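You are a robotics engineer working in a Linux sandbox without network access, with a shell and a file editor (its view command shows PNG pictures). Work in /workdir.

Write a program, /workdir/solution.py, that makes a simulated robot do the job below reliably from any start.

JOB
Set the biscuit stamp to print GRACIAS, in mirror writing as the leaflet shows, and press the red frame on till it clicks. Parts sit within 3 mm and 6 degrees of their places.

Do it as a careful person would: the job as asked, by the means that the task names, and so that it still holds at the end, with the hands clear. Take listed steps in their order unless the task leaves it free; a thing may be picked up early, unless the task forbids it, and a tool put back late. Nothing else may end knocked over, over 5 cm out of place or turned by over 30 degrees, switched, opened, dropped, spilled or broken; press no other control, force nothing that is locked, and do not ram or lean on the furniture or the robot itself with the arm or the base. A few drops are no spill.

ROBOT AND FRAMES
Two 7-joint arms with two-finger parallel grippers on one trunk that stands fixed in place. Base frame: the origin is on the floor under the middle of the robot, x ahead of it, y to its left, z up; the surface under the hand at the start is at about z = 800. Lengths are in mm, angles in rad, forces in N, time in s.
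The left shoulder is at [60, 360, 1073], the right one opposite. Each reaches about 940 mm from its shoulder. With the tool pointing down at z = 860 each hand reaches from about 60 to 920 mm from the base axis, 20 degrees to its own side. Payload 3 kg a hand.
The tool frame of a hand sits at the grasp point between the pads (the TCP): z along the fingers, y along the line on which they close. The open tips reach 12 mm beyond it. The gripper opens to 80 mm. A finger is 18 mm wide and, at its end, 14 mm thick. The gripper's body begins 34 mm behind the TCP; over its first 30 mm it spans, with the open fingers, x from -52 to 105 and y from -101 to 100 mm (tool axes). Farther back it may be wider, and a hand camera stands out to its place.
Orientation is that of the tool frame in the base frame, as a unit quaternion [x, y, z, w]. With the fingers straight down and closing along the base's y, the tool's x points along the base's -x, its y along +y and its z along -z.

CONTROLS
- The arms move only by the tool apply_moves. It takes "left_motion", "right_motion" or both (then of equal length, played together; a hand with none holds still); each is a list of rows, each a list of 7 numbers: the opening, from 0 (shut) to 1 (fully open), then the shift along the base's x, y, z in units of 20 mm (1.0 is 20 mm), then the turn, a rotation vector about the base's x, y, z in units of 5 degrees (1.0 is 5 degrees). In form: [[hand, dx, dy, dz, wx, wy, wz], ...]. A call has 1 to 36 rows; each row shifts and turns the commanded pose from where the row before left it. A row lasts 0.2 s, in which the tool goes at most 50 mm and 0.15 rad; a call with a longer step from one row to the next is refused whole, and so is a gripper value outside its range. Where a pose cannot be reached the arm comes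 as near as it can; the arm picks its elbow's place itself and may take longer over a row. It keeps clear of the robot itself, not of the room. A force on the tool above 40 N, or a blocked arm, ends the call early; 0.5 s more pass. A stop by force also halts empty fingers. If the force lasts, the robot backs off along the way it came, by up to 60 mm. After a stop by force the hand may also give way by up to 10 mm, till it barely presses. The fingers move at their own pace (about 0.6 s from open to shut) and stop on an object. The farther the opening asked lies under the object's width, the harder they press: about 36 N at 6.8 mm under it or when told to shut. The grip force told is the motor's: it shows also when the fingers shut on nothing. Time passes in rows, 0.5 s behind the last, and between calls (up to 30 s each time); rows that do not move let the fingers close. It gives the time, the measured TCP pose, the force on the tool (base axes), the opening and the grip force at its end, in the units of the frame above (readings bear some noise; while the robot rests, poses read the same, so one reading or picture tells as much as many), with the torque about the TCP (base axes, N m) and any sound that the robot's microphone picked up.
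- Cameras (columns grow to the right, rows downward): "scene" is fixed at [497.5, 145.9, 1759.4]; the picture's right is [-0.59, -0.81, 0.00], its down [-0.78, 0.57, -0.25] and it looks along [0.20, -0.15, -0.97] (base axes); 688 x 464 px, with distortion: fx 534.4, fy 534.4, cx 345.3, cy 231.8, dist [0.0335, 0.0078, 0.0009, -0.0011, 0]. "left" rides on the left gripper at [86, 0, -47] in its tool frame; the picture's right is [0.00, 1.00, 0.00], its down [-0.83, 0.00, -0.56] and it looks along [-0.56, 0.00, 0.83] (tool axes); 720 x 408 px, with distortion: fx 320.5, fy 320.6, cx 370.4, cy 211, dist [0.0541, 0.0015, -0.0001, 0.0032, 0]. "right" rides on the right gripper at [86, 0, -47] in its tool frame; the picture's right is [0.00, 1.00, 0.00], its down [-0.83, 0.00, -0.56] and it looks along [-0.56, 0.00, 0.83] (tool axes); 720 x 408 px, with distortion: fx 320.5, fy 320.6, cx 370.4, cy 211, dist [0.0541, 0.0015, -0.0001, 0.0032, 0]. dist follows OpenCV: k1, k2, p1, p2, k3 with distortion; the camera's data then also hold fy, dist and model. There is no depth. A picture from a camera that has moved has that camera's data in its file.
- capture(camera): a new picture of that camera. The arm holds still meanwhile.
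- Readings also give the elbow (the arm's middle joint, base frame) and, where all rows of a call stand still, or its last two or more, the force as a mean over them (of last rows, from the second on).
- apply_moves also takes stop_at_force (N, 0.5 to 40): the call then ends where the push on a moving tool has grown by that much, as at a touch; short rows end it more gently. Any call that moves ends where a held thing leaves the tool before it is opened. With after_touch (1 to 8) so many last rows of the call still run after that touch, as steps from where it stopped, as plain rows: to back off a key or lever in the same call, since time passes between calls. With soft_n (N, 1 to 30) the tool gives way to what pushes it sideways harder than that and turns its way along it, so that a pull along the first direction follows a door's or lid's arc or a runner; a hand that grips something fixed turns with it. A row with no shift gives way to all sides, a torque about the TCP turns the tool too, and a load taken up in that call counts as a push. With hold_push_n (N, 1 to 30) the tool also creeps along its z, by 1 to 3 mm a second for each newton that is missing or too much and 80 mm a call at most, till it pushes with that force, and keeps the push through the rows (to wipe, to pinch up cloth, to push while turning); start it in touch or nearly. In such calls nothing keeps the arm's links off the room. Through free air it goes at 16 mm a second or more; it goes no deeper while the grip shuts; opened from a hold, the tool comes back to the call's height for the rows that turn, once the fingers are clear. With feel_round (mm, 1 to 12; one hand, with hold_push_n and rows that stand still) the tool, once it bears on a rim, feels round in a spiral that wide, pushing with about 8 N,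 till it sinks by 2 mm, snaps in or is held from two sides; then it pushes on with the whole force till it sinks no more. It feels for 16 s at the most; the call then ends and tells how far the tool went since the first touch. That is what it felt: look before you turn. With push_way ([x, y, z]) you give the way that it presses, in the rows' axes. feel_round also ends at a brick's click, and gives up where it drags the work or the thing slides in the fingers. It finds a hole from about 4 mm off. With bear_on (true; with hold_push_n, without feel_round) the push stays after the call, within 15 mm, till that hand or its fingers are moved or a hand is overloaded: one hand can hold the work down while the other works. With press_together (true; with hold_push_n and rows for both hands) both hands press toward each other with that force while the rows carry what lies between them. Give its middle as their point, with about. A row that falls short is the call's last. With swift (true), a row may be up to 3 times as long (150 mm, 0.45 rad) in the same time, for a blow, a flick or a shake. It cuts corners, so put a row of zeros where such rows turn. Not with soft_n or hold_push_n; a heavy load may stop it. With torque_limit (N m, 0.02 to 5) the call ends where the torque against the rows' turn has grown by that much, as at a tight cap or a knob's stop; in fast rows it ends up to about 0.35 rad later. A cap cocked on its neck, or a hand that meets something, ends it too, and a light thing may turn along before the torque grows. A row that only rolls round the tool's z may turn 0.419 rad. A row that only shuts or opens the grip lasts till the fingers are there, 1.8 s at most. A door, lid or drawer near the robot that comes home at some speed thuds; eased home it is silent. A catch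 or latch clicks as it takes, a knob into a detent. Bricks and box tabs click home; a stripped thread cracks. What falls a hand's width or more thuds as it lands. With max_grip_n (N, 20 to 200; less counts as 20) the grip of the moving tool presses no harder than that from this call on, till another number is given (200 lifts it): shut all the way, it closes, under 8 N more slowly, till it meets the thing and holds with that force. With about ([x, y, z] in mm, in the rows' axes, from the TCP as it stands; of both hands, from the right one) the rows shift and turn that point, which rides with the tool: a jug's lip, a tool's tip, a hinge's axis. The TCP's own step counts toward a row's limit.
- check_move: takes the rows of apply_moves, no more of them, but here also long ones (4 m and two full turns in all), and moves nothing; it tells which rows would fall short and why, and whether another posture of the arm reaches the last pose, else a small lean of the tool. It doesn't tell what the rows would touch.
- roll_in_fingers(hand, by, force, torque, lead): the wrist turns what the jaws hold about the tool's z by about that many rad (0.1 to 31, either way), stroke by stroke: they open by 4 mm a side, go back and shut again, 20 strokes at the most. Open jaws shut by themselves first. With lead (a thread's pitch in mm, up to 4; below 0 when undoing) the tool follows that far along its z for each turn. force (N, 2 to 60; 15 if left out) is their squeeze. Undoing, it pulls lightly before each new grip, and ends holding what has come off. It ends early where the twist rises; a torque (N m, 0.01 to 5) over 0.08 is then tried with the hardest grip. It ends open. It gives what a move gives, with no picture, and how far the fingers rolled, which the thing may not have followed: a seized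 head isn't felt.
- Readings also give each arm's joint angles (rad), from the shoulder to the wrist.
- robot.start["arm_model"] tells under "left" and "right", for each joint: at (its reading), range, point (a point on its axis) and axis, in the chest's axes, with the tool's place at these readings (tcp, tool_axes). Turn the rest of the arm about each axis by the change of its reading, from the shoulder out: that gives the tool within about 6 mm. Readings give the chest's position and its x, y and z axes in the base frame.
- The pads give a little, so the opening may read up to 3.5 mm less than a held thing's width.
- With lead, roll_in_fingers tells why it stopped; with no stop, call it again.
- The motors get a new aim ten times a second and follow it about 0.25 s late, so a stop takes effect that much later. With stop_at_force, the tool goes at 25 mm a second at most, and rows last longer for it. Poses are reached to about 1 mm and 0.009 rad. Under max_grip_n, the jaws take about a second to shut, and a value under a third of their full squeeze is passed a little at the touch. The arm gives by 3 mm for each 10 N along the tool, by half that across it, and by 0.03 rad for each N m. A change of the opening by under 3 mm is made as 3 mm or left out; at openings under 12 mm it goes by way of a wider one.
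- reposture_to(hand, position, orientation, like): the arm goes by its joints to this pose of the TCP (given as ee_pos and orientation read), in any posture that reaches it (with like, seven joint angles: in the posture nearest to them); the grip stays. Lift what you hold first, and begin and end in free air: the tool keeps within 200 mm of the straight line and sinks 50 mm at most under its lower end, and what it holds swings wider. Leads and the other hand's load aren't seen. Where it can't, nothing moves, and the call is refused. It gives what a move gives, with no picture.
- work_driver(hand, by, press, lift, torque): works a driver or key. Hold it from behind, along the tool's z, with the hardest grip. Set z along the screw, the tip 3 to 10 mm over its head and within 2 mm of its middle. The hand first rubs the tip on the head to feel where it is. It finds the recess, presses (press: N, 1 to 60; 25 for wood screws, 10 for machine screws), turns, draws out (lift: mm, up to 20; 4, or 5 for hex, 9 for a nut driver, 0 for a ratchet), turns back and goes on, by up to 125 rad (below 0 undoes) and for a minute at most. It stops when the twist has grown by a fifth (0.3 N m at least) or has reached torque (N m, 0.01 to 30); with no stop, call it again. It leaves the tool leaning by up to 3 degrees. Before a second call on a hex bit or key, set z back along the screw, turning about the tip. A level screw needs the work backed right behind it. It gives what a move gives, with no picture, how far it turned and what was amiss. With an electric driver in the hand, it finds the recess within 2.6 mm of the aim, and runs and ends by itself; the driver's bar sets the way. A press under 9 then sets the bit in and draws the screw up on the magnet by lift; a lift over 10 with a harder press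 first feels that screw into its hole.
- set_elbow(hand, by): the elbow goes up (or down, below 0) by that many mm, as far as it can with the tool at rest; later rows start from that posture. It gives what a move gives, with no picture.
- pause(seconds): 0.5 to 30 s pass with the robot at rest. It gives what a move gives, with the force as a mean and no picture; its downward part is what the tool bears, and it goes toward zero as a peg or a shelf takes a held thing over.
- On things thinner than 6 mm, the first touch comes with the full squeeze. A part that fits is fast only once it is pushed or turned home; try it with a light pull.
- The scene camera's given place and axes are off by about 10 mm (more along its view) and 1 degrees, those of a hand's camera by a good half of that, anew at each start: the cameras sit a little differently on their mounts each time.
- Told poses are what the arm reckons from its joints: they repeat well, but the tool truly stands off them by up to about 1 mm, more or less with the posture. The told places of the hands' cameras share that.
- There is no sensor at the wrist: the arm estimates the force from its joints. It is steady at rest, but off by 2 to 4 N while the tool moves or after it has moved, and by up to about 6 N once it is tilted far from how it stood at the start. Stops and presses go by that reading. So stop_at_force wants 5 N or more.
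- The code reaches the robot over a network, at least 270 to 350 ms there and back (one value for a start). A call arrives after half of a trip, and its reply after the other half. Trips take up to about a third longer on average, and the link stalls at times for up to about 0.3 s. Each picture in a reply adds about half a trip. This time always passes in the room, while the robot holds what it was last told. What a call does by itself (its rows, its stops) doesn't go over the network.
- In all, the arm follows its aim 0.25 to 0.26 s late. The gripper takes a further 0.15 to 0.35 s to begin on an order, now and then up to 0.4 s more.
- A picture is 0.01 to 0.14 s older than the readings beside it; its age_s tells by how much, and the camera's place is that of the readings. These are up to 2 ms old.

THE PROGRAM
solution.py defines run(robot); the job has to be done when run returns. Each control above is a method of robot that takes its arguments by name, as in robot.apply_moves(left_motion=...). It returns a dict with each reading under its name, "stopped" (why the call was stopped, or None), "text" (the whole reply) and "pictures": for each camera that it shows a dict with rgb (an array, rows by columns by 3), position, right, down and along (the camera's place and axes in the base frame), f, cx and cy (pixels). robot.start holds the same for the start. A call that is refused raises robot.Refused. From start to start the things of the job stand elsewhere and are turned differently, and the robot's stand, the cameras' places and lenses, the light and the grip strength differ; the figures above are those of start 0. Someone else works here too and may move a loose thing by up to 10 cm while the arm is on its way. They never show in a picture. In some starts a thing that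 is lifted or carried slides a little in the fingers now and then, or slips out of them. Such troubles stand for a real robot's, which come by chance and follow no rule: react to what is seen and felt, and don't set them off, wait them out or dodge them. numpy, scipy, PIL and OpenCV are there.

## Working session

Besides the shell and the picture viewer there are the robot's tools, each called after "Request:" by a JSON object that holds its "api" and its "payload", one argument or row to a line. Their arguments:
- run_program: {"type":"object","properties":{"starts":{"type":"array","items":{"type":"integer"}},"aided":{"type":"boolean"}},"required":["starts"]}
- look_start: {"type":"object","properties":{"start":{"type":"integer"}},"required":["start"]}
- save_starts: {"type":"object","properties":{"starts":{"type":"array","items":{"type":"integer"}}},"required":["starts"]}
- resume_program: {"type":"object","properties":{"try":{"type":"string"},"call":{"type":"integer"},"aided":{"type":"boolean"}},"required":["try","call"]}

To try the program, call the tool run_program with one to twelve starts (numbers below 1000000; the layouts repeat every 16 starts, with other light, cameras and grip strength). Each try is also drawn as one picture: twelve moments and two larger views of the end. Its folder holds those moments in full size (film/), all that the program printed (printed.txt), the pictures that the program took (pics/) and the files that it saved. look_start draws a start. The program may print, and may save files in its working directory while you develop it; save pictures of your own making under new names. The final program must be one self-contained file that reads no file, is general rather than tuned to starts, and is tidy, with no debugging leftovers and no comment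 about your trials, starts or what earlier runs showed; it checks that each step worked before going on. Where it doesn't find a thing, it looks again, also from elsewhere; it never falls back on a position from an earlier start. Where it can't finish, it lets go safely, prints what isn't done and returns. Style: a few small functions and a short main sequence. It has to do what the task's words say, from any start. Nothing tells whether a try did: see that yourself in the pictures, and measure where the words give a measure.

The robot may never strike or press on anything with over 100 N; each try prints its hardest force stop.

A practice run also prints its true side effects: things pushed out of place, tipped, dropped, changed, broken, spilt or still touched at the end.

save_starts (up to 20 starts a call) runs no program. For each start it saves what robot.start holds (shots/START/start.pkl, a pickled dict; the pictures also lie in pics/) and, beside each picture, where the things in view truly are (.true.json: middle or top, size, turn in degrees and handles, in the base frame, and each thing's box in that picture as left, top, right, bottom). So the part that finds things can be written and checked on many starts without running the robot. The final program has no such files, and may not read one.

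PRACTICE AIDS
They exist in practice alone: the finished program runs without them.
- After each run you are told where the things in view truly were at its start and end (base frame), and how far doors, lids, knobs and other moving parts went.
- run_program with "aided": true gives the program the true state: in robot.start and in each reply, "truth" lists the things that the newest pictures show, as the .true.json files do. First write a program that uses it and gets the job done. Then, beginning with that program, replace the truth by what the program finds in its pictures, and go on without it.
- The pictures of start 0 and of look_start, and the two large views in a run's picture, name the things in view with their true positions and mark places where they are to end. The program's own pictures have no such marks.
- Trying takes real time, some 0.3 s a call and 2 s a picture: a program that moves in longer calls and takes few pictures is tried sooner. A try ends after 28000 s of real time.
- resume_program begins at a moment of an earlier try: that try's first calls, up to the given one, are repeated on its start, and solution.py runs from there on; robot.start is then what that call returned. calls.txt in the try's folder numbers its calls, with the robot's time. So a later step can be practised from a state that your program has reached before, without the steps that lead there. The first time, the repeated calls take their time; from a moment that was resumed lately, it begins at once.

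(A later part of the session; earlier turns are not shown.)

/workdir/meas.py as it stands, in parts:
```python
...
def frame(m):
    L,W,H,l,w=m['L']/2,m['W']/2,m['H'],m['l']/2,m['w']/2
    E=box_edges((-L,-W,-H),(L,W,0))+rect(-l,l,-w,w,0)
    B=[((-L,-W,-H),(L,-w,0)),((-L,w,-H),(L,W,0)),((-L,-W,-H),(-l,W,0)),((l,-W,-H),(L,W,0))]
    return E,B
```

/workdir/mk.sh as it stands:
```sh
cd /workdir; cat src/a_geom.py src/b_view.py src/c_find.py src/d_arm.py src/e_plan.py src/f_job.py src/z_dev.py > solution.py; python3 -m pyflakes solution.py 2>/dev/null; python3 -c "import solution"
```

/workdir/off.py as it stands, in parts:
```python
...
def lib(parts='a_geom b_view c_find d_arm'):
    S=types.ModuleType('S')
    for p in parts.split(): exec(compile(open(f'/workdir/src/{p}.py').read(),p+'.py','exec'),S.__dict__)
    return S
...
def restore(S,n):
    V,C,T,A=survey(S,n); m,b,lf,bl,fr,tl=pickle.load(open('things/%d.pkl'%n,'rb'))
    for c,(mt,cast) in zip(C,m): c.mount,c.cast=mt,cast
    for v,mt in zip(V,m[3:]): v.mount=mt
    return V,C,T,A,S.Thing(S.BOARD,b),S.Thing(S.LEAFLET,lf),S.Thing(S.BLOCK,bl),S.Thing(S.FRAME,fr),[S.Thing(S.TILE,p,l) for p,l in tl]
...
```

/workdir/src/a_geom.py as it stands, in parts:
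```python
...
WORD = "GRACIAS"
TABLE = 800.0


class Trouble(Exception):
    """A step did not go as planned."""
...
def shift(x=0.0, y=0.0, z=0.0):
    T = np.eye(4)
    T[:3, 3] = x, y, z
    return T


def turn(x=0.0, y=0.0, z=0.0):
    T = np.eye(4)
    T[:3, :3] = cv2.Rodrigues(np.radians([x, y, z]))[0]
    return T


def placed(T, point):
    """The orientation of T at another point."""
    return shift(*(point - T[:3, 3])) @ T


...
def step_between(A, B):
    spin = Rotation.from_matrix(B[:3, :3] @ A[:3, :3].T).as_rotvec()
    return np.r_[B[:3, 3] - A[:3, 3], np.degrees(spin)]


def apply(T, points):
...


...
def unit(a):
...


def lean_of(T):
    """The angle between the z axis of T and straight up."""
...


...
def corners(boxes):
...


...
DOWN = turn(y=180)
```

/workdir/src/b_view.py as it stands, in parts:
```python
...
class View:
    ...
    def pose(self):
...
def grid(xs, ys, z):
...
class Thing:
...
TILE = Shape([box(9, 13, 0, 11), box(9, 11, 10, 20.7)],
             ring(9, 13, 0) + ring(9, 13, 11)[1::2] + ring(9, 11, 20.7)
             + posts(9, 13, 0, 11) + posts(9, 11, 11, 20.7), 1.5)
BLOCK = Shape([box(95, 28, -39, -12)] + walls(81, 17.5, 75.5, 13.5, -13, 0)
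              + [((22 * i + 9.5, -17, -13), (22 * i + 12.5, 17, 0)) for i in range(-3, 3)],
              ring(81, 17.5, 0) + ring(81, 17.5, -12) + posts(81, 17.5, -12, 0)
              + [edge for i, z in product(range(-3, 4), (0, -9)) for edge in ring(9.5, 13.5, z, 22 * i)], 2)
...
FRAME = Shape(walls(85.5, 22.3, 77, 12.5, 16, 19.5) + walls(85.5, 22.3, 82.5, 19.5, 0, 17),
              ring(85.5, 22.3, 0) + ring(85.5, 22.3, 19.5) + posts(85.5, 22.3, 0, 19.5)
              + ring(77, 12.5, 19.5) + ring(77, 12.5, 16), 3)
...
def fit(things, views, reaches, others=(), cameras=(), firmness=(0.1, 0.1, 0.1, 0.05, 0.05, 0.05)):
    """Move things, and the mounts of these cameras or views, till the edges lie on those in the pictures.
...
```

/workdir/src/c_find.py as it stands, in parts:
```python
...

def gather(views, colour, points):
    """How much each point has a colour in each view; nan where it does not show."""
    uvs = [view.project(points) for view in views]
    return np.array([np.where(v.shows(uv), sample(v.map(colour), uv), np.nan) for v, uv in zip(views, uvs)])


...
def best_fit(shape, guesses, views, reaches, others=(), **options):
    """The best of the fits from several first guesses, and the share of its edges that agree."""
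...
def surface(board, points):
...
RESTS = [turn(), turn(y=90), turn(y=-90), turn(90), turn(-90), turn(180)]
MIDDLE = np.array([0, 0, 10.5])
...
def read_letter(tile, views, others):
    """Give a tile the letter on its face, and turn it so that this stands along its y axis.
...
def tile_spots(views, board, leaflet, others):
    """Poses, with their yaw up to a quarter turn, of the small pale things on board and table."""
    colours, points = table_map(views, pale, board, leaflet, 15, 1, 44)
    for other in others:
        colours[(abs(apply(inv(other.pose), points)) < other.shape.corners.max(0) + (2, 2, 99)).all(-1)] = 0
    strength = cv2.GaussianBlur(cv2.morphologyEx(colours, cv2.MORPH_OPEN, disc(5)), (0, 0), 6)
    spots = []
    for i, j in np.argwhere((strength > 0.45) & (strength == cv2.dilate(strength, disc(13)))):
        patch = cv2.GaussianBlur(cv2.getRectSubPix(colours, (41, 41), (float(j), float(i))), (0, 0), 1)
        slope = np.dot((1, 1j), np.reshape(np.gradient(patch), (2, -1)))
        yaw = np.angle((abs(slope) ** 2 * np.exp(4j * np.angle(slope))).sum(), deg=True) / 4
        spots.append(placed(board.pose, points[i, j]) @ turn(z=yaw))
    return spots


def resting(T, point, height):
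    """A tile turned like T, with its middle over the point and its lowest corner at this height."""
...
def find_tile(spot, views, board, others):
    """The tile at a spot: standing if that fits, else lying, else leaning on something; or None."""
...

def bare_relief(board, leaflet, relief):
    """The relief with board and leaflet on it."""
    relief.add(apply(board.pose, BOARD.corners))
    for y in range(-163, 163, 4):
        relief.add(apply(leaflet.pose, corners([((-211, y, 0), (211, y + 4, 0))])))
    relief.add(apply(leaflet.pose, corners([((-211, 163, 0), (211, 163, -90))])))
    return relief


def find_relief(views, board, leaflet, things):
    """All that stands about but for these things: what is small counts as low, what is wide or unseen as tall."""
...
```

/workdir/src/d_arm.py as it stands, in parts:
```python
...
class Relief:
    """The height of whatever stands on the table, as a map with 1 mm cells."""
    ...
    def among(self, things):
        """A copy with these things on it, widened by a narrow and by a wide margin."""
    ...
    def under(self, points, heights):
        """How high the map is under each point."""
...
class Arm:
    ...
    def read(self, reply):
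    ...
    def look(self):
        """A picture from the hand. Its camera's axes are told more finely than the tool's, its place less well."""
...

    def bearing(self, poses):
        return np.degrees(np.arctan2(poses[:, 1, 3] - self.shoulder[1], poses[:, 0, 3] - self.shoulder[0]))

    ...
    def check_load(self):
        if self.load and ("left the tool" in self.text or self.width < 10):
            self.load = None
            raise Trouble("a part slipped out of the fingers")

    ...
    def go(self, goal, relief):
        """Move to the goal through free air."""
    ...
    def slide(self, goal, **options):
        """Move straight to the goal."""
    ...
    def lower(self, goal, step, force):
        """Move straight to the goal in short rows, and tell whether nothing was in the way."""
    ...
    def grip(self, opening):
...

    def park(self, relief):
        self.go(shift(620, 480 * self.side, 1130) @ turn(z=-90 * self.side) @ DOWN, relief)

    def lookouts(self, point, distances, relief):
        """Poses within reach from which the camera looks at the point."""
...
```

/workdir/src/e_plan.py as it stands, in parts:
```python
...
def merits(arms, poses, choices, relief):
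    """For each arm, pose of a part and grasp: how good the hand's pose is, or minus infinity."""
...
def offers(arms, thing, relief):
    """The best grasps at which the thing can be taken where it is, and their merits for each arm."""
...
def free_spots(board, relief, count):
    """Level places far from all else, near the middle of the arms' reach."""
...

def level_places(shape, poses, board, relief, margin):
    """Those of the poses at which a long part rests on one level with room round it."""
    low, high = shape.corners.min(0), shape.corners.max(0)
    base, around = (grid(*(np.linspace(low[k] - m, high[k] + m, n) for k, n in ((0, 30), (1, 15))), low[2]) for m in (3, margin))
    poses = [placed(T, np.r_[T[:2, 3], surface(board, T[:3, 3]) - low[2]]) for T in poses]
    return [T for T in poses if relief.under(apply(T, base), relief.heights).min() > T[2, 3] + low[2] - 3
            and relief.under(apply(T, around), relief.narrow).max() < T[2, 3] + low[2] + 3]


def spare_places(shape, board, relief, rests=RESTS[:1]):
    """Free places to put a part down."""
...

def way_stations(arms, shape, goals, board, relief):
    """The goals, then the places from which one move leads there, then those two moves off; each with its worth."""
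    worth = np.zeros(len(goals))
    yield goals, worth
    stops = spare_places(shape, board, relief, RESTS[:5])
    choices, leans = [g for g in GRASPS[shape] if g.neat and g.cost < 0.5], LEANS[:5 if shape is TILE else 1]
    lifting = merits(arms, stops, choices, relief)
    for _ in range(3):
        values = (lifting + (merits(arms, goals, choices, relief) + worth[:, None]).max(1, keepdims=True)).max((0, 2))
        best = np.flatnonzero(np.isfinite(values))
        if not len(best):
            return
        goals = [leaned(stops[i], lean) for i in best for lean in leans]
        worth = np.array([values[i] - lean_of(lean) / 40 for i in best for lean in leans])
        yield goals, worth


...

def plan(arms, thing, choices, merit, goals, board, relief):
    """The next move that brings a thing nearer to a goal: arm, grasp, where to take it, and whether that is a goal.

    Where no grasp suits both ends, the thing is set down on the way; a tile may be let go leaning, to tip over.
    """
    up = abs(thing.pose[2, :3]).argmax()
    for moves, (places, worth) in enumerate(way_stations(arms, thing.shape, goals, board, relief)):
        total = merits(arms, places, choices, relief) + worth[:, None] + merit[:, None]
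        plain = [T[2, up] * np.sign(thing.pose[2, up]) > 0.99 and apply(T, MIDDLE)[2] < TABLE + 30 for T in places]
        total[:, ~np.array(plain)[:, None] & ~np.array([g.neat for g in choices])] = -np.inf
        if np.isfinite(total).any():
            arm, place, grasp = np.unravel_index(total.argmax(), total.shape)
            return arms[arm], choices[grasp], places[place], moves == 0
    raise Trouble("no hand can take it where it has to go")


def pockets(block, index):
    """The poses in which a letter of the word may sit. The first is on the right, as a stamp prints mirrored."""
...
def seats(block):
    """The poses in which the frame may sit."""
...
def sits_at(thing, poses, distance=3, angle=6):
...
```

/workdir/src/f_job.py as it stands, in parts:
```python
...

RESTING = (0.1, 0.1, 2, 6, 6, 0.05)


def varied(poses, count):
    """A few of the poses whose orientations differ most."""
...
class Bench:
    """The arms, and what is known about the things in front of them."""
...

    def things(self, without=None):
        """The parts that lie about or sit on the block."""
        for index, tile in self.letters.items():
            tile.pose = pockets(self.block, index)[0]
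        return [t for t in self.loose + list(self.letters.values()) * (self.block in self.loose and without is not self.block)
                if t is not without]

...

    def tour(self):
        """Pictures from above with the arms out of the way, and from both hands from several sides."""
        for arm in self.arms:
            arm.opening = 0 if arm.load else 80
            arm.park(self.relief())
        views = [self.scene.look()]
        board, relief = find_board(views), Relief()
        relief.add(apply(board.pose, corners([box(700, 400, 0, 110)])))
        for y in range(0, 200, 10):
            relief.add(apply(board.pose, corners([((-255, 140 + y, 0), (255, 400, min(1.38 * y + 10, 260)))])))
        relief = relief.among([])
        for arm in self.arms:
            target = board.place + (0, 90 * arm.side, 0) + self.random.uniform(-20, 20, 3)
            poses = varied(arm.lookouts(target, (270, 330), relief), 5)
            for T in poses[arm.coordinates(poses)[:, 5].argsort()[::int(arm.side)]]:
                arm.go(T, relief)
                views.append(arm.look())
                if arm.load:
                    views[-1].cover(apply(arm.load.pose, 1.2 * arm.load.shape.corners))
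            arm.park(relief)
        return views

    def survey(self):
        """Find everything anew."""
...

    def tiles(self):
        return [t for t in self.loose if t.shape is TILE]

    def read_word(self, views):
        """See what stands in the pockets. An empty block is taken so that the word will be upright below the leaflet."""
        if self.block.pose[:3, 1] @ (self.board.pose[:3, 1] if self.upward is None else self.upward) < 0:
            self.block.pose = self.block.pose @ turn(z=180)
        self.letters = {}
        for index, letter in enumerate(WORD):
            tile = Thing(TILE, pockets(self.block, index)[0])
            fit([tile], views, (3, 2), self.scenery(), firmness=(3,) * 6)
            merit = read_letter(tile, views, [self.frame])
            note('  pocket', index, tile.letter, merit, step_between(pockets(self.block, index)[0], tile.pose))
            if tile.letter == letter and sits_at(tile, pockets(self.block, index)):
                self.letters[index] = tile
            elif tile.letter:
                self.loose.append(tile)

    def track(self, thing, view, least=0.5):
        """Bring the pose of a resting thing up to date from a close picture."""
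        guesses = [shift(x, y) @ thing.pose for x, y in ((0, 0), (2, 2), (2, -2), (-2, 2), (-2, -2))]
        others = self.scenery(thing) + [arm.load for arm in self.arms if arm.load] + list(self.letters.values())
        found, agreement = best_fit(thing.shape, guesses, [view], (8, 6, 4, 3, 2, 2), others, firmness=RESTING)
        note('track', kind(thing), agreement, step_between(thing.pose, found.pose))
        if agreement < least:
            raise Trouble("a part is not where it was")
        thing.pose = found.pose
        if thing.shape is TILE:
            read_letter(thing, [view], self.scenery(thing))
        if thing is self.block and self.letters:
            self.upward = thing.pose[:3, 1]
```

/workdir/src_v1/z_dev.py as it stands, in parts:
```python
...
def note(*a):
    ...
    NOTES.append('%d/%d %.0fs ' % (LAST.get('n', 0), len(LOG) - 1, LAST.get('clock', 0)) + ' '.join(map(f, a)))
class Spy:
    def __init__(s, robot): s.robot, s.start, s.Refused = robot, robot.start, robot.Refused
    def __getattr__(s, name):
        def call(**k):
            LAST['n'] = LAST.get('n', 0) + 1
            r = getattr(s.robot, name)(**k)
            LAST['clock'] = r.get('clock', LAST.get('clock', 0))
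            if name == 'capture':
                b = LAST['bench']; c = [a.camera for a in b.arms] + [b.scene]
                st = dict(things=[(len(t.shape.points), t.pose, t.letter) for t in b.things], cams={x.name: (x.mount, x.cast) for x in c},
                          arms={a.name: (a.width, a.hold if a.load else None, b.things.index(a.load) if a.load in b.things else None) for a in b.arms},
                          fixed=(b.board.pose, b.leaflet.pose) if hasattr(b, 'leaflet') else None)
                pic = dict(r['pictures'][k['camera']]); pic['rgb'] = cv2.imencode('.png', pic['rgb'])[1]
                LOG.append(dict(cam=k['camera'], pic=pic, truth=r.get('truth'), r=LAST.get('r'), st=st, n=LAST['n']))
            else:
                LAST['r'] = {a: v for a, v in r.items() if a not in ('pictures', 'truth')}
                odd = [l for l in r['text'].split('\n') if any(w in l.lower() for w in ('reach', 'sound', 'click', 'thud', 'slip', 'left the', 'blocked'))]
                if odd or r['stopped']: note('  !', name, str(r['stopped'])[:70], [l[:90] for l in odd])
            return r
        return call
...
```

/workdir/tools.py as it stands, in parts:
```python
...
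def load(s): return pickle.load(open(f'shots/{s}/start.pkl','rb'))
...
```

```bash
cd /workdir && python3 - <<'EOF'
p='src/d_arm.py'; s=open(p).read()
s=s.replace('''        if self.load and ("left the tool" in self.text or self.width < 10):
''','''        if self.load and "left the tool" in self.text:
            self.grip(0)
        if self.load and self.width < 10:
''')
s=s.replace('''    def bearing(self, poses):''','''    def measure_load(self, view):
        """See how the load sits in the fingers, where it may have slid or pivoted."""
        view, pivot = copy(view), 200 / self.load.shape.corners.max()
        view.told = self.eye
        guesses = [shift(x, 0, z) @ turn(y=a) @ self.hold for x, z, a in product((0, -3, 3), (0, -2, 4), (0, -pivot, pivot))]
        found, agreement = best_fit(self.load.shape, guesses, [view], CLOSE, firmness=(0.3, 0.3, 0.3, 12, 0.3, 12))
        note('load', agreement, step_between(self.hold, found.pose))
        if agreement < 0.42:
            raise Trouble("a part sits askew in the fingers")
        self.hold, self.load.pose = found.pose, self.pose @ found.pose

    def bearing(self, poses):''')
open(p,'w').write(s)
p='src/c_find.py'; s=open(p).read()
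s=s.replace('''def gather(views''','''CLOSE = (8, 6, 4, 3, 2, 2)  # how many pixels edges are sought, step by step, in a close picture


def gather(views''',1)
s=s.replace('''def bare_relief(''','''def tile_at(pose, views, others):
    """The tile that stands at this pose, if there is one."""
    tile = Thing(TILE, pose)
    agreement = fit([tile], views, (3, 2), others, firmness=(3,) * 6)
    merit = agreement + read_letter(tile, views, others)
    note('  pocket', tile.letter, agreement, merit, step_between(pose, tile.pose))
    return tile if tile.letter and merit > 0.45 else None


def bare_relief(''')
open(p,'w').write(s)

p='src/f_job.py'; s=open(p).read()
a=s.index('    def things('); b=s.index('    def tour(')
s=s[:a]+'''    def things(self):
        """The parts that lie about or sit in the block."""
        for index, tile in self.letters.items():
            tile.pose = pockets(self.block, index)[0]
        return self.loose + list(self.letters.values()) * (self.block in self.loose)

    def tiles(self):
        return [t for t in self.loose if t.shape is TILE]

    def scenery(self, without=None):
        return [t for t in self.things() + [self.board, self.leaflet] if t is not without]

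    def relief(self, without=None):
        return self.ground.among([t for t in (self.loose if without is self.block else self.things()) if t is not without])

    def send(self, arm, goal):
        """Move one arm, with the other out of its way."""
        relief = self.relief()
        for other in self.arms:
            if other is not arm:
                other.park(relief)
        arm.go(goal, relief)

'''+s[b:]
s=s.replace('''            arm.opening = 0 if arm.load else 80
            arm.park(self.relief())
''','''            arm.rise()
            arm.opening = 0 if arm.load else 80
            arm.park(self.relief())
''')
a=s.index('    def tiles(self):\n        return [t for t in self.loose if t.shape is TILE]\n\n    def read_word')
s=s[:a]+'''    def read_word(self, views):
        """See which letters sit in their pockets. A new word is set so that it stands upright below the leaflet."""
        self.letters, readings = {}, []
        tiles = [t for t in (tile_at(pockets(self.block, i)[0], views, self.scenery()) for i in range(len(WORD))) if t]
        for block in (Thing(BLOCK, self.block.pose @ turn(z=yaw)) for yaw in (0, 180)):
            letters = {i: t for (i, letter), t in product(enumerate(WORD), tiles)
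                       if t.letter == letter and sits_at(t, pockets(block, i))}
            readings.append((len(letters) + block.pose[:3, 1] @ self.board.pose[:3, 1] / 3, block.pose, letters))
        _, self.block.pose, self.letters = max(readings, key=lambda reading: reading[0])
        self.loose += [t for t in tiles if t not in self.letters.values()]

    def track(self, arm, thing):
        """Take a close picture, and bring the poses of a resting thing and of the arm's load up to date."""
        view, others = arm.look(), self.scenery(thing)
        if arm.load:
            arm.measure_load(view)
            others.append(arm.load)
        guesses = [shift(x, y) @ thing.pose for x, y in ((0, 0), (2, 2), (2, -2), (-2, 2), (-2, -2))]
        found, agreement = best_fit(thing.shape, guesses, [view], CLOSE, others, firmness=(0.1, 0.1, 1, 6, 6, 0.05))
        note('track', kind(thing), agreement, step_between(thing.pose, found.pose))
        if agreement < 0.45:
            raise Trouble("a part is not where it was")
        thing.pose = found.pose
        if thing.shape is TILE:
            read_letter(thing, [view], others)
        return view

    def inspect(self):
        """Read the word from above, and make sure that it is whole."""
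        choices = []
        for arm in self.arms:
            for T in arm.lookouts(self.block.place, (170, 220), self.relief()):
                eye = inv(self.block.pose) @ T @ arm.eye
                choices.append((abs(eye[0, 0]) - eye[2, 2] - norm(step_between(arm.pose, T)) / 2000, arm, T))
        _, arm, T = max(choices, key=lambda choice: choice[0])
        self.send(arm, T)
        view = self.track(arm, self.frame if self.clicked else self.block)
        if self.clicked:
            self.block.pose = self.frame.pose @ shift(z=12)
        self.read_word([view])
        if len(self.letters) < len(WORD):
            raise Trouble("the word is not whole")


# ---------------------------------------------------------------- handling

def take(bench, arm, thing, grasp):
    """Look at a thing from close by and, if it is what it was taken for, lift it."""
    known = copy(thing)
    arm.opening = grasp.opening
    bench.send(arm, shift(z=45) @ thing.pose @ grasp.pose)
    bench.track(arm, thing)
    if thing.letter != known.letter or not sits_at(thing, [known.pose], 8, 15):
        return
    goal = thing.pose @ grasp.pose
    up = unit((0, 0, 1) - goal[:3, 1] * goal[2, 1])
    arm.slide(shift(*32 * up) @ goal)
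    free = arm.lower(goal, 4, 8)
    note('at', free, step_between(goal, arm.pose))
    if not free and norm(step_between(goal, arm.pose)[:3]) > 3:
        raise Trouble("something is in the way of the fingers")
    arm.grip(0)
    note('width', arm.width, grasp.width)
    if abs(arm.width - grasp.width) > (3 if grasp.neat else 9):
        arm.grip(grasp.opening)
        raise Trouble("the fingers did not get hold of a part")
    hold, middle = inv(grasp.pose), thing.shape.corners.mean(0)
    arm.hold = placed(hold, apply(inv(arm.pose) @ thing.pose, middle) * (1, 0, 1) - hold[:3, :3] @ middle)
    arm.load, arm.grasp = thing, grasp
    bench.loose.remove(thing)
    arm.slide(shift(z=45) @ arm.pose)


def release(bench, arm):
    thing, arm.load = arm.load, None
    arm.grip(arm.grasp.opening)
    thing.pose = arm.pose @ arm.hold
    bench.loose.append(thing)
    arm.slide(shift(z=45) @ arm.pose)
    return thing


def set_down(bench, arm, place):
    """Put the load down, and see how it has come to rest."""
    goal = place @ inv(arm.hold)
    bench.send(arm, shift(z=30) @ goal)
    free = arm.lower(shift(z=0.5) @ goal, 3, 6)
    note('down', free, step_between(goal, arm.pose))
    if arm.pose[2, 3] - goal[2, 3] > 10:
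        raise Trouble("something is in the way of a part")
    thing = release(bench, arm)
    if thing.shape is not TILE:
        bench.track(arm, thing)
        return
    way = thing.pose[:3, abs(thing.pose[2, :3]).argmin()]
    spot = shift(*apply(thing.pose, MIDDLE)) @ turn(z=np.degrees(np.arctan2(way[1], way[0])))
    merit, found = find_tile(spot, [arm.look()], bench.board, bench.scenery(thing))
    note('rest', merit, found and (found.letter, lean_of(found.pose), step_between(thing.pose, found.pose)))
    if found is None:
        raise Trouble("a tile did not come to rest where it was put")
    thing.pose, thing.letter = found.pose, found.letter


def advance(bench, thing, goals=None, finish=set_down):
    """Make one move that brings a thing to a goal, or else nearer to it. Without goals it is put aside."""
    relief, holders = bench.relief(thing), [arm for arm in bench.arms if arm.load is thing]
    goals = goals or spare_places(thing.shape, bench.board, relief)
    if holders:
        choices = holders, [holders[0].grasp._replace(pose=inv(holders[0].hold), neat=True)], np.zeros((1, 1))
    else:
        choices = bench.arms, *offers(bench.arms, thing, relief)
    arm, grasp, place, last = plan(thing, *choices, goals, bench.board, relief)
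    note('PLAN', kind(thing), arm.name, grasp[1:], 180 - lean_of(thing.pose @ grasp.pose), 180 - lean_of(place @ grasp.pose), last)
    if not holders:
        take(bench, arm, thing, grasp)
    if arm.load:
        (finish if last else set_down)(bench, arm, place)


def mate(bench, arm, place, entry, hover, spread):
    """Lower the load to its place in the block, whose rim it passes `entry` above that.

    The poses are measured `hover` above the place. Where the load lands on the rim it is tried again a little aside;
    the height at which it landed tells how far the camera misjudged it along the line of sight.
    """
    seat, misses = inv(bench.block.pose) @ place, []

    def tool(height, aside=(0, 0)):
        return bench.block.pose @ shift(*aside, height) @ seat @ inv(arm.hold)

    bench.send(arm, tool(48))
    bench.track(arm, bench.block)
    for attempt in range(12):
        arm.lower(tool(hover), 5, 10)
        view = bench.track(arm, bench.block)
        ray = unit(arm.load.place - view.pose[:3, 3]) @ bench.block.pose[:3, :3]
        aside = np.mean(misses or [0]) * ray[:2] * ray[2] / (ray[2] ** 2 + 0.05)
        aside += spread * np.sqrt(attempt) * np.array([1.5 * np.cos(2.4 * attempt), np.sin(2.4 * attempt)])
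        for height, step in ((entry + 5, 5), (entry + 2.5, 3), (-1, 1.5)):
            if not arm.lower(tool(height, aside), step, 6):
                break
        height = arm.pose[2, 3] - tool(0)[2, 3]
        note('MATE', attempt, aside, step_between(tool(0), arm.pose) @ np.kron(np.eye(2), bench.block.pose[:3, :3]))
        if height < 3.5:
            return
        misses += [height - entry] * int(abs(height - entry) < 3.5)
    raise Trouble("a part does not go into its place")


def insert(bench, arm, place):
    """Set the tile in the hand into its pocket, and see that it sits there."""
    index = min(range(len(WORD)), key=lambda i: norm(step_between(pockets(bench.block, i)[0], place)[:3]))
    mate(bench, arm, place, 9, 16, 0.35)
    bench.letters[index] = release(bench, arm)
    bench.loose.remove(bench.letters[index])
    view = bench.track(arm, bench.block)
    tile = tile_at(pockets(bench.block, index)[0], [view], bench.scenery(bench.letters[index]))
    if not (tile and tile.letter == WORD[index] and sits_at(tile, pockets(bench.block, index))):
        raise Trouble("the letter %s does not sit in its pocket" % WORD[index])


def press(bench, arm, place):
    """Set the frame in the hand over the letters and press it till it clicks."""
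    mate(bench, arm, place, 12, 48, 0.7)
    for force in (30, 34, 37):
        arm.lower(shift(z=-14) @ arm.pose, 1, force)
        bench.clicked = "snap" in arm.text or "click" in arm.text
        note('PRESS', force, bench.clicked, step_between(place @ inv(arm.hold), arm.pose))
        if bench.clicked:
            release(bench, arm)
            return
    raise Trouble("the frame does not click")


# ---------------------------------------------------------------- the job

def strays(bench):
    """What is left in a hand, or has come to lie on the block."""
    def on_block(thing):
        return (abs(apply(inv(bench.block.pose) @ thing.pose, thing.shape.points))[:, :2] < (93, 26)).all(1).any()

    return [arm.load for arm in bench.arms if arm.load] or [t for t in bench.loose if t is not bench.block and on_block(t)]


def place_block(bench):
    """See to it that the block stands level and wholly on the board."""
    def on_board(T):
        return lean_of(T) < 2.5 and surface(bench.board, apply(T, 0.95 * BLOCK.corners)).min() > TABLE

    places = sorted(product(range(-120, 121, 20), range(-100, 101, 20)), key=lambda p: np.hypot(p[0], p[1] - 50))
    poses = [bench.board.pose @ shift(x, y) @ turn(z=yaw) for (x, y), yaw in product(places, (0, 180))]
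    for _ in range(5):
        if on_board(bench.block.pose):
            return
        relief = bench.relief(bench.block)
        goals = next(filter(None, (level_places(BLOCK, poses, bench.board, relief, margin) for margin in (35, 20, 6))), [])
        advance(bench, bench.block, goals[:12])
        if not bench.letters and bench.block.pose[:3, 1] @ bench.board.pose[:3, 1] < 0:
            bench.block.pose = bench.block.pose @ turn(z=180)
    raise Trouble("the block does not stand on the board")


def set_letter(bench, index):
    """Bring a tile with this letter of the word into its pocket. Tiles that can't be read are stood up first."""
    for _ in range(10):
        if index in bench.letters:
            return
        right, unread = ([t for t in bench.tiles() if t.letter == letter] for letter in (WORD[index], None))
        if right:
            advance(bench, max(right, key=lambda t: t.pose[2, 2]), pockets(bench.block, index), insert)
        elif unread:
            advance(bench, unread[0])
        else:
            raise Trouble("no tile with the letter %s is to be seen" % WORD[index])
    raise Trouble("the letter %s is not set" % WORD[index])


def press_frame(bench):
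    for _ in range(5):
        advance(bench, bench.frame, seats(bench.block), press)
        if bench.clicked:
            return
    raise Trouble("the frame is not on")


def assemble(bench):
    """Look at everything, and go on with the job from where it stands."""
    bench.survey()
    if strays(bench):
        advance(bench, strays(bench)[0])
        return
    place_block(bench)
    for index in range(len(WORD)):
        set_letter(bench, index)
    bench.inspect()
    press_frame(bench)
    bench.inspect()


def leave(bench, arm):
    """Put down what the hand still holds, and take it out of the way."""
    arm.rise()
    if arm.load:
        advance(bench, arm.load)
    arm.park(bench.relief())


def attempt(step, *arguments):
    try:
        step(*arguments)
    except Trouble as trouble:
        print("Trouble:", trouble)
        note('TROUBLE', trouble)


def run(robot):
    bench = Bench(robot)
    for _ in range(ROUNDS):
        if not bench.clicked:
            attempt(assemble, bench)
    for arm in bench.arms:
        attempt(leave, bench, arm)
    missing = [letter for index, letter in enumerate(WORD) if index not in bench.letters]
    if missing:
        print("Not seen in their pockets:", " ".join(missing))
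    print("The frame has clicked on." if bench.clicked else "Not done: the frame is not pressed on.")
'''
s=s.replace('''RESTING = (0.1, 0.1, 2, 6, 6, 0.05)


''','')
open(p,'w').write(s)

p='src/d_arm.py'; s=open(p).read()
s=s.replace('''    def park(self, relief):
        self.go(shift(620, 480 * self.side, 1130) @ turn(z=-90 * self.side) @ DOWN, relief)
''','''    def rise(self):
        """Take a hand that is down among the parts straight up."""
        if self.pose[2, 3] < TABLE + 110:
            self.slide(shift(z=50) @ self.pose)

    def park(self, relief):
        goal = shift(620, 480 * self.side, 1130) @ turn(z=-90 * self.side) @ DOWN
        if norm(step_between(self.pose, goal)) > 4:
            self.go(goal, relief)
''')
open(p,'w').write(s)
p='src/e_plan.py'; s=open(p).read()
s=s.replace("def plan(arms, thing, choices, merit, goals, board, relief):","def plan(thing, arms, choices, merit, goals, board, relief):")
open(p,'w').write(s)
p='src/a_geom.py'; s=open(p).read()
s=s.replace('TABLE = 800.0\n','TABLE = 800.0\nROUNDS = 6\n')
open(p,'w').write(s)
p='src/z_dev.py'; s=open(p).read()
s=s.replace('class Spy:','''def kind(t): return 'block' if t.shape is BLOCK else 'frame' if t.shape is FRAME else 'tile ' + (t.letter or '?')
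class Spy:''')
s=s.replace('''                st = dict(things=[(len(t.shape.points), t.pose, t.letter) for t in b.things], cams''','''                ts = b.loose + list(b.letters.values()) + [a.load for a in b.arms if a.load]
                st = dict(things=[(kind(t), t.pose, t.letter) for t in ts], clicked=b.clicked, letters={i: ts.index(t) for i, t in b.letters.items()},
                          grasps={a.name: tuple(a.grasp) if a.grasp else None for a in b.arms}, cams''')
s=s.replace("b.things.index(a.load) if a.load in b.things else None","ts.index(a.load) if a.load else None")
s=s.replace("if hasattr(b, 'leaflet') else None","if b.leaflet else None")
s=s.replace("'sound', 'click'","'heard', 'click'").replace("'slip', 'left the', 'blocked'))]","'slip', 'blocked')) and not l.startswith('stopped')]")
s=s.replace("if odd or r['stopped']: note(","if odd or r['stopped'] and 'changed by as much' not in r['stopped']: note(")
open(p,'w').write(s)
EOF
sh mk.sh; sed -n '/def survey/,/def read_word/p' src/f_job.py
```

```text
    def survey(self):
        """Find everything anew."""
        views, cameras = self.tour(), [self.scene] + [arm.camera for arm in self.arms]
        held = [arm.load for arm in self.arms]
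        self.board = calibrate(views, cameras)
        self.leaflet, self.loose, self.letters = find_leaflet(views, self.board), [], {}
        for name, find in (("block", find_block), ("frame", find_frame)):
            if getattr(self, name) is None or getattr(self, name) not in held:
                part, agreement = find(views, self.board, self.leaflet, self.scenery())
                note('survey', name, agreement, step_between(np.eye(4), inv(self.board.pose) @ part.pose))
                if agreement < 0.42:
                    raise Trouble("the %s is not to be seen" % name)
                setattr(self, name, part)
                self.loose.append(part)
        if self.block in self.loose:
            self.read_word(views)
        for _ in range(2):
            for spot in tile_spots(views, self.board, self.leaflet, self.things()):
                merit, tile = find_tile(spot, views, self.board, self.scenery())
                self.loose += [tile] * (tile is not None)
                note('  spot', merit, tile and tile.letter, apply(inv(self.board.pose), spot[:3, 3]), tile and lean_of(tile.pose))
            fit(self.things() + [self.board], views, (5, 4, 3, 3, 2, 2, 1.5), self.scenery(), cameras + views)
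        self.ground = find_relief(views, self.board, self.leaflet, self.things())
        note('SURVEY', ''.join(t.letter or '?' for t in self.tiles()), list(self.letters))

    def read_word(self, views):
```

```bash
cd /workdir && python3 - <<'EOF'
p='src/c_find.py'; s=open(p).read()
s=s.replace('''    for other in others:
        colours[(abs(apply(inv(other.pose), points)) < other.shape.corners.max(0) + (2, 2, 99)).all(-1)] = 0
''','''    known = Relief().among(others)
    colours[known.under(points, known.narrow) > TABLE] = 0
''')
open(p,'w').write(s)
p='src/f_job.py'; s=open(p).read()
s=s.replace('''    for attempt in range(12):
        arm.lower(tool(hover), 5, 10)
        view''','''    arm.lower(tool(hover), 5, 10)
    for attempt in range(12):
        view''')
s=s.replace('''< 3.5)
    raise Trouble("a part does not go''','''< 3.5)
        arm.slide(tool(hover))
    raise Trouble("a part does not go''')
open(p,'w').write(s)
EOF
sh mk.sh
cat > t9.py <<'EOF'
# dry run of survey + first plan on the logged survey pictures
from off import *
import sys
S=lib('a_geom b_view c_find d_arm e_plan f_job'); S.note=lambda *a: print(*[np.round(x,2) if isinstance(x,(float,np.ndarray)) else x for x in a]); S.kind=lambda t:t.letter or str(len(t.shape.points))
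n=int(sys.argv[1]); V,C,T,A=survey(S,n)
b=S.Bench(A['left'].robot); b.arms=list(A.values()); b.scene=C[2]; b.tour=lambda:V
b.survey()
class Stop(Exception): pass
def take(*a): raise Stop
S.take=take
try:
    print(S.strays(b)); S.place_block(b); S.set_letter(b,0)
except Stop: pass
def send(arm,T): print(arm.name,(np.linalg.inv(b.block.pose)@T@arm.eye).round(2)); raise Stop
b.send=send
try: b.inspect()
except Stop: pass
EOF
export OMP_NUM_THREADS=1 OPENBLAS_NUM_THREADS=1; (python3 t9.py 13 > /tmp/o13 2>&1 &  python3 t9.py 10 > /tmp/o10 2>&1; wait); cat /tmp/o13; tail -12 /tmp/o10
```

```text
survey block 0.68 [  18.29 -174.45   25.61    0.14    0.16  179.8 ]
survey frame 0.73 [ 232.4  -166.5   -13.04    0.08   -2.7   176.45]
  pocket None 0.48 0.37 [-0.75 -0.56 -0.68  0.28 -0.31 -0.19]
  pocket None 0.43 0.32 [-0.54 -0.79 -0.87  0.44 -0.16 -0.08]
  pocket None 0.4 0.29 [-0.97 -0.14 -0.48 -0.13 -0.33 -0.14]
  pocket None 0.41 0.32 [-0.65 -0.31 -1.    0.   -0.28 -0.07]
  pocket None 0.34 0.24 [-0.36 -0.51 -1.32  0.15 -0.13  0.15]
  pocket None 0.36 0.23 [-0.51  0.11 -1.19  0.13 -0.12 -0.02]
  pocket None 0.25 0.13 [-0.4   0.16 -1.04  0.17 -0.13 -0.1 ]
  spot 0.62 None [-258.    219.      3.48] None
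  spot 0.89 U [-189.99  -24.     15.47] 0.7
  spot 0.78 R [-175.99  -93.     15.47] 0.55
  spot 0.81 C [-173.99 -136.     15.47] 0.3
  spot 0.76 None [-166.    151.      3.42] 89.03
  spot 0.91 E [-134.99   59.     15.41] 0.17
  spot 0.92 A [ 75.01 -19.    15.26] 0.56
  spot 0.87 G [156.01  37.    15.19] 0.72
  spot 1.0 S [176.01  95.    15.16] 0.78
  spot 0.96 P [190.01 -20.    15.17] 0.87
  spot 1.0 I [240.    -8.     3.13] 0.25
  spot 0.62 None [-260.99  219.01    2.71] None
SURVEY URC?EAGSPI []
[]
Traceback (most recent call last):
  File "/workdir/t9.py", line 12, in <module>
    print(S.strays(b)); S.place_block(b); S.set_letter(b,0)
                        ~~~~~~~~~~~~~^^^
  File "f_job.py", line 291, in place_block
  File "f_job.py", line 204, in advance
  File "e_plan.py", line 63, in offers
S.Trouble: no hand can get at it
  spot 0.89 G [183.01  82.03  15.01] 1.65
  spot 0.93 P [189.01 -19.97  15.2 ] 1.22
  spot 0.94 I [189.01  42.03  15.08] 0.62
  spot 0.92 A [234.    34.01   3.08] 34.48
  spot 0.9 S [259.   -76.99   3.28] 1.2
SURVEY RUCEAGPIAS []
[]
PLAN 1092 left (56, 68, 0.0, True) 14.7 20.07 True
left [[ -0.99  -0.03  -0.1   21.05]
 [ -0.03   1.    -0.03   7.04]
 [  0.1   -0.03  -0.99 218.88]
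 [  0.     0.     0.     1.  ]]
```

```bash
cd /workdir && python3 - <<'EOF'
p='src/f_job.py'; s=open(p).read()
s=s.replace('''            for spot in tile_spots(views, self.board, self.leaflet, self.things()):
                merit, tile = find_tile(spot, views, self.board, self.scenery())
                self.loose += [tile] * (tile is not None)
                note('  spot', merit, tile and tile.letter, apply(inv(self.board.pose), spot[:3, 3]), tile and lean_of(tile.pose))
''','''            spots = tile_spots(views, self.board, self.leaflet, self.things())
            found = sorted((find_tile(spot, views, self.board, self.scenery()) for spot in spots), key=lambda pair: -pair[0])
            self.loose += [tile for _, tile in found if tile]
            note('  spots', [(m, t.letter, apply(inv(self.board.pose), t.place), lean_of(t.pose)) if t else '-' for m, t in found if not t or m < 0.85 or not t.letter or lean_of(t.pose) > 5])
''')
s=s.replace('''    """See to it that the block stands level and wholly on the board."""
    def on_board(T):
        return lean_of(T) < 2.5 and surface(bench.board, apply(T, 0.95 * BLOCK.corners)).min() > TABLE
''','''    """Move a block that is tilted or overhangs onto the board."""
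    def steady(T):
        return lean_of(T) < 2.5 and np.ptp(surface(bench.board, apply(T, 0.95 * BLOCK.corners))) == 0
''')
s=s.replace("if on_board(bench.block.pose):","if steady(bench.block.pose):").replace("the block does not stand on the board","the block does not stand firmly")
open(p,'w').write(s)
EOF
sh mk.sh; export OMP_NUM_THREADS=1 OPENBLAS_NUM_THREADS=1; (python3 t9.py 11 > /tmp/o13 2>&1 &  python3 t9.py 14 > /tmp/o10 2>&1; wait); tail -9 /tmp/o13; tail -9 /tmp/o10
```

```text
[]
Traceback (most recent call last):
  File "/workdir/t9.py", line 12, in <module>
    print(S.strays(b)); S.place_block(b); S.set_letter(b,0)
                        ~~~~~~~~~~~~~^^^
  File "f_job.py", line 291, in place_block
  File "f_job.py", line 205, in advance
  File "e_plan.py", line 132, in plan
S.Trouble: no hand can take it where it has to go
  spots []
  spots []
SURVEY RCIAPSEAGU []
[]
PLAN 1092 right (56, 68, 0.0, True) 20.05 19.97 True
right [[ -1.    -0.05  -0.02   3.35]
 [ -0.06   0.97   0.25 -54.26]
 [  0.     0.25  -0.97 213.18]
 [  0.     0.     0.     1.  ]]
```

```bash
cd /workdir && head -3 /tmp/o13; head -3 /tmp/o10; cat > t10.py <<'EOF'
from off import *
import sys
S=lib('a_geom b_view c_find d_arm e_plan f_job')
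n=int(sys.argv[1]); V,C,T,A,b,lf,bl,fr,tiles=restore(S,n); arms=list(A.values())
R=S.find_relief(V,b,lf,[bl,fr]+tiles); rel=R.among([fr]+tiles)
print(b.pose.round(2)); print(S.step_between(np.eye(4),np.linalg.inv(b.pose)@bl.pose))
ch,m=S.offers(arms,bl,rel); print(m.round(1))
import itertools
places = sorted(itertools.product(range(-120, 121, 20), range(-100, 101, 20)), key=lambda p: np.hypot(p[0], p[1] - 50))
poses = [b.pose @ S.shift(x, y) @ S.turn(z=yaw) for (x, y), yaw in itertools.product(places, (0, 180))]
for mg in (35,20,6):
    g=S.level_places(S.BLOCK,poses,b,rel,mg); print(mg,len(g),[S.apply(np.linalg.inv(b.pose),x[:3,3])[:2].round().tolist() for x in g[:12:2]])
    if g: print(S.merits(arms,g[:12],ch,rel).max(2).round(1))
im=S.apply(b.pose,S.grid(np.arange(-400,400),np.arange(300,-300,-1),0)); h=rel.among([bl]); h=h.under(im,h.heights)
cv2.imwrite('v/a.png',((h.T-800)*4).clip(0,255))
EOF
rm -f v/a.png; python3 t10.py 11
```

```text
survey block 0.74 [  34.66 -138.1    38.76   -0.26   -0.05    7.6 ]
survey frame 0.68 [ -0.15 -60.17   0.26   0.16  -0.15   0.03]
  pocket None 0.37 0.25 [-0.79 -0.18 -0.64  0.28 -0.17 -0.14]
survey block 0.63 [  20.63 -135.54   39.71   -0.14   -0.02   11.82]
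survey frame 0.75 [ 230.64 -154.68   -3.62   11.9     9.7    91.55]
  pocket None 0.36 0.24 [ 0.24  0.19 -0.34 -0.28  0.06  0.09]
[[  0.    -1.     0.   589.57]
 [  1.     0.     0.    70.55]
 [ -0.     0.     1.   812.04]
 [  0.     0.     0.     1.  ]]
[  34.62 -138.31   38.67   -0.39   -0.13    7.66]
[[-0.  -0.2 -0.5 -0.6 -0.8 -1.  -1.2 -1.3 -1.4 -1.4 -inf -2.  -2.4 -2.1 -2.2 -inf -inf -3.3 -2.9 -3. ]
 [-inf -inf -inf -1.8 -inf -inf -inf -inf -inf -2.6 -1.6 -inf -2.1 -inf -inf -2.4 -2.9 -2.9 -inf -inf]]
35 0 []
20 0 []
6 6 [[20.0, 0.0], [40.0, 0.0], [60.0, 0.0]]
[[-inf -inf -inf -inf -inf -inf]
 [-inf -inf -inf -inf -inf -inf]][ WARN:0@2.053] global loadsave.cpp:1063 imwrite_ Unsupported depth image for selected encoder is fallbacked to CV_8U.
```

View /workdir/v/a.png

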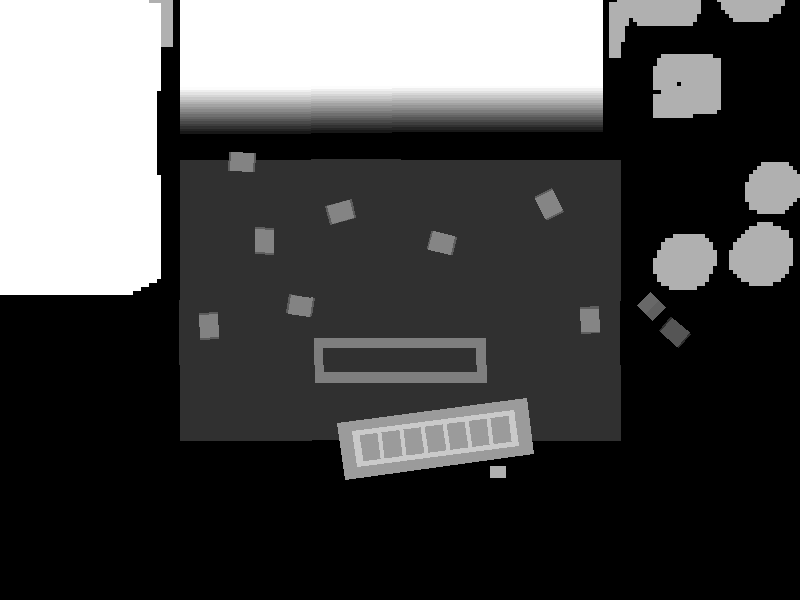

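```bash
cd /workdir && python3 - <<'EOF'
p='src/e_plan.py'; s=open(p).read()
a=s.index('def level_places'); b=s.index('def way_stations')
s=s[:a]+'''def level_places(shape, board, relief):
    """Places where a long part rests on one level with room round it, the handiest first."""
    low, high = shape.corners.min(0), shape.corners.max(0)
    base, around = (grid(np.linspace(-1, 1, 30) * (high[0] + m), np.linspace(-1, 1, 15) * (high[1] + m), low[2]) for m in (3, 22))
    places = []
    for x, y, yaw in product(range(-160, 161, 20), range(-240, 101, 20), range(0, 360, 15)):
        T = board.pose @ shift(x, y) @ turn(z=yaw)
        T[2, 3] = surface(board, T[:3, 3]) - low[2]
        level = T[2, 3] + low[2]
        if relief.under(apply(T, base), relief.heights).min() > level - 3 < relief.under(apply(T, around), relief.narrow).max() < level + 3:
            places.append((norm(T[:2, 3] - (600, 0)) + 0.7 * abs((yaw + 90) % 180 - 90) - 5 * level, T))
    return [T for _, T in sorted(places, key=lambda place: place[0])]


def spare_places(shape, board, relief, rests=RESTS[:1]):
    """Free places to put a part down."""
    if shape is not TILE:
        return level_places(shape, board, relief)[:150 if len(rests) > 1 else 16]
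    return [resting(turn(z=yaw) @ rest, spot, spot[2])
            for spot, rest, yaw in product(free_spots(board, relief, 3), rests, range(0, 360, 30))]


'''+s[b:]
open(p,'w').write(s)
p='src/f_job.py'; s=open(p).read()
a=s.index('def place_block'); b=s.index('def set_letter')
s=s[:a]+'''def steady_block(bench):
    """Move a block that is tilted or overhangs to a level place."""
    block = bench.block
    for _ in range(4):
        if lean_of(block.pose) < 2.5 and np.ptp(surface(bench.board, apply(block.pose, 0.95 * BLOCK.corners))) == 0:
            return
        advance(bench, block)
        if not bench.letters and block.pose[:3, 1] @ bench.board.pose[:3, 1] < 0:
            block.pose = block.pose @ turn(z=180)
    raise Trouble("the block does not stand firmly")


'''+s[b:]
s=s.replace("    place_block(bench)","    steady_block(bench)")
open(p,'w').write(s)
EOF
sed -i 's/S.place_block/S.steady_block/; s/^def take(\*a): raise Stop/def take(*a): raise Stop\nP=S.plan\ndef plan(*a):\n    r=P(*a); print(S.step_between(np.eye(4),np.linalg.inv(b.board.pose)@r[2])); return r\nS.plan=plan/' t9.py
sh mk.sh; export OMP_NUM_THREADS=1 OPENBLAS_NUM_THREADS=1; (python3 t9.py 11 > /tmp/o13 2>&1 &  python3 t9.py 14 > /tmp/o10 2>&1; wait); tail -7 /tmp/o13; tail -7 /tmp/o10
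```

```text
[]
[-160.03 -199.95   27.13   -0.      0.      0.  ]
PLAN 1092 right (56, 68, 0.0, True) 20.06 19.94 True
right [[ -0.99   0.13  -0.     0.08]
 [  0.13   0.99   0.01  -1.98]
 [  0.     0.01  -1.   219.99]
 [  0.     0.     0.     1.  ]]
[]
[  20.01 -199.93   26.66    0.     -0.      0.  ]
PLAN 1092 left (56, 68, 0.0, True) 9.96 9.97 True
right [[ -1.    -0.05  -0.02   3.35]
 [ -0.06   0.97   0.25 -54.26]
 [  0.     0.25  -0.97 213.18]
 [  0.     0.     0.     1.  ]]
```

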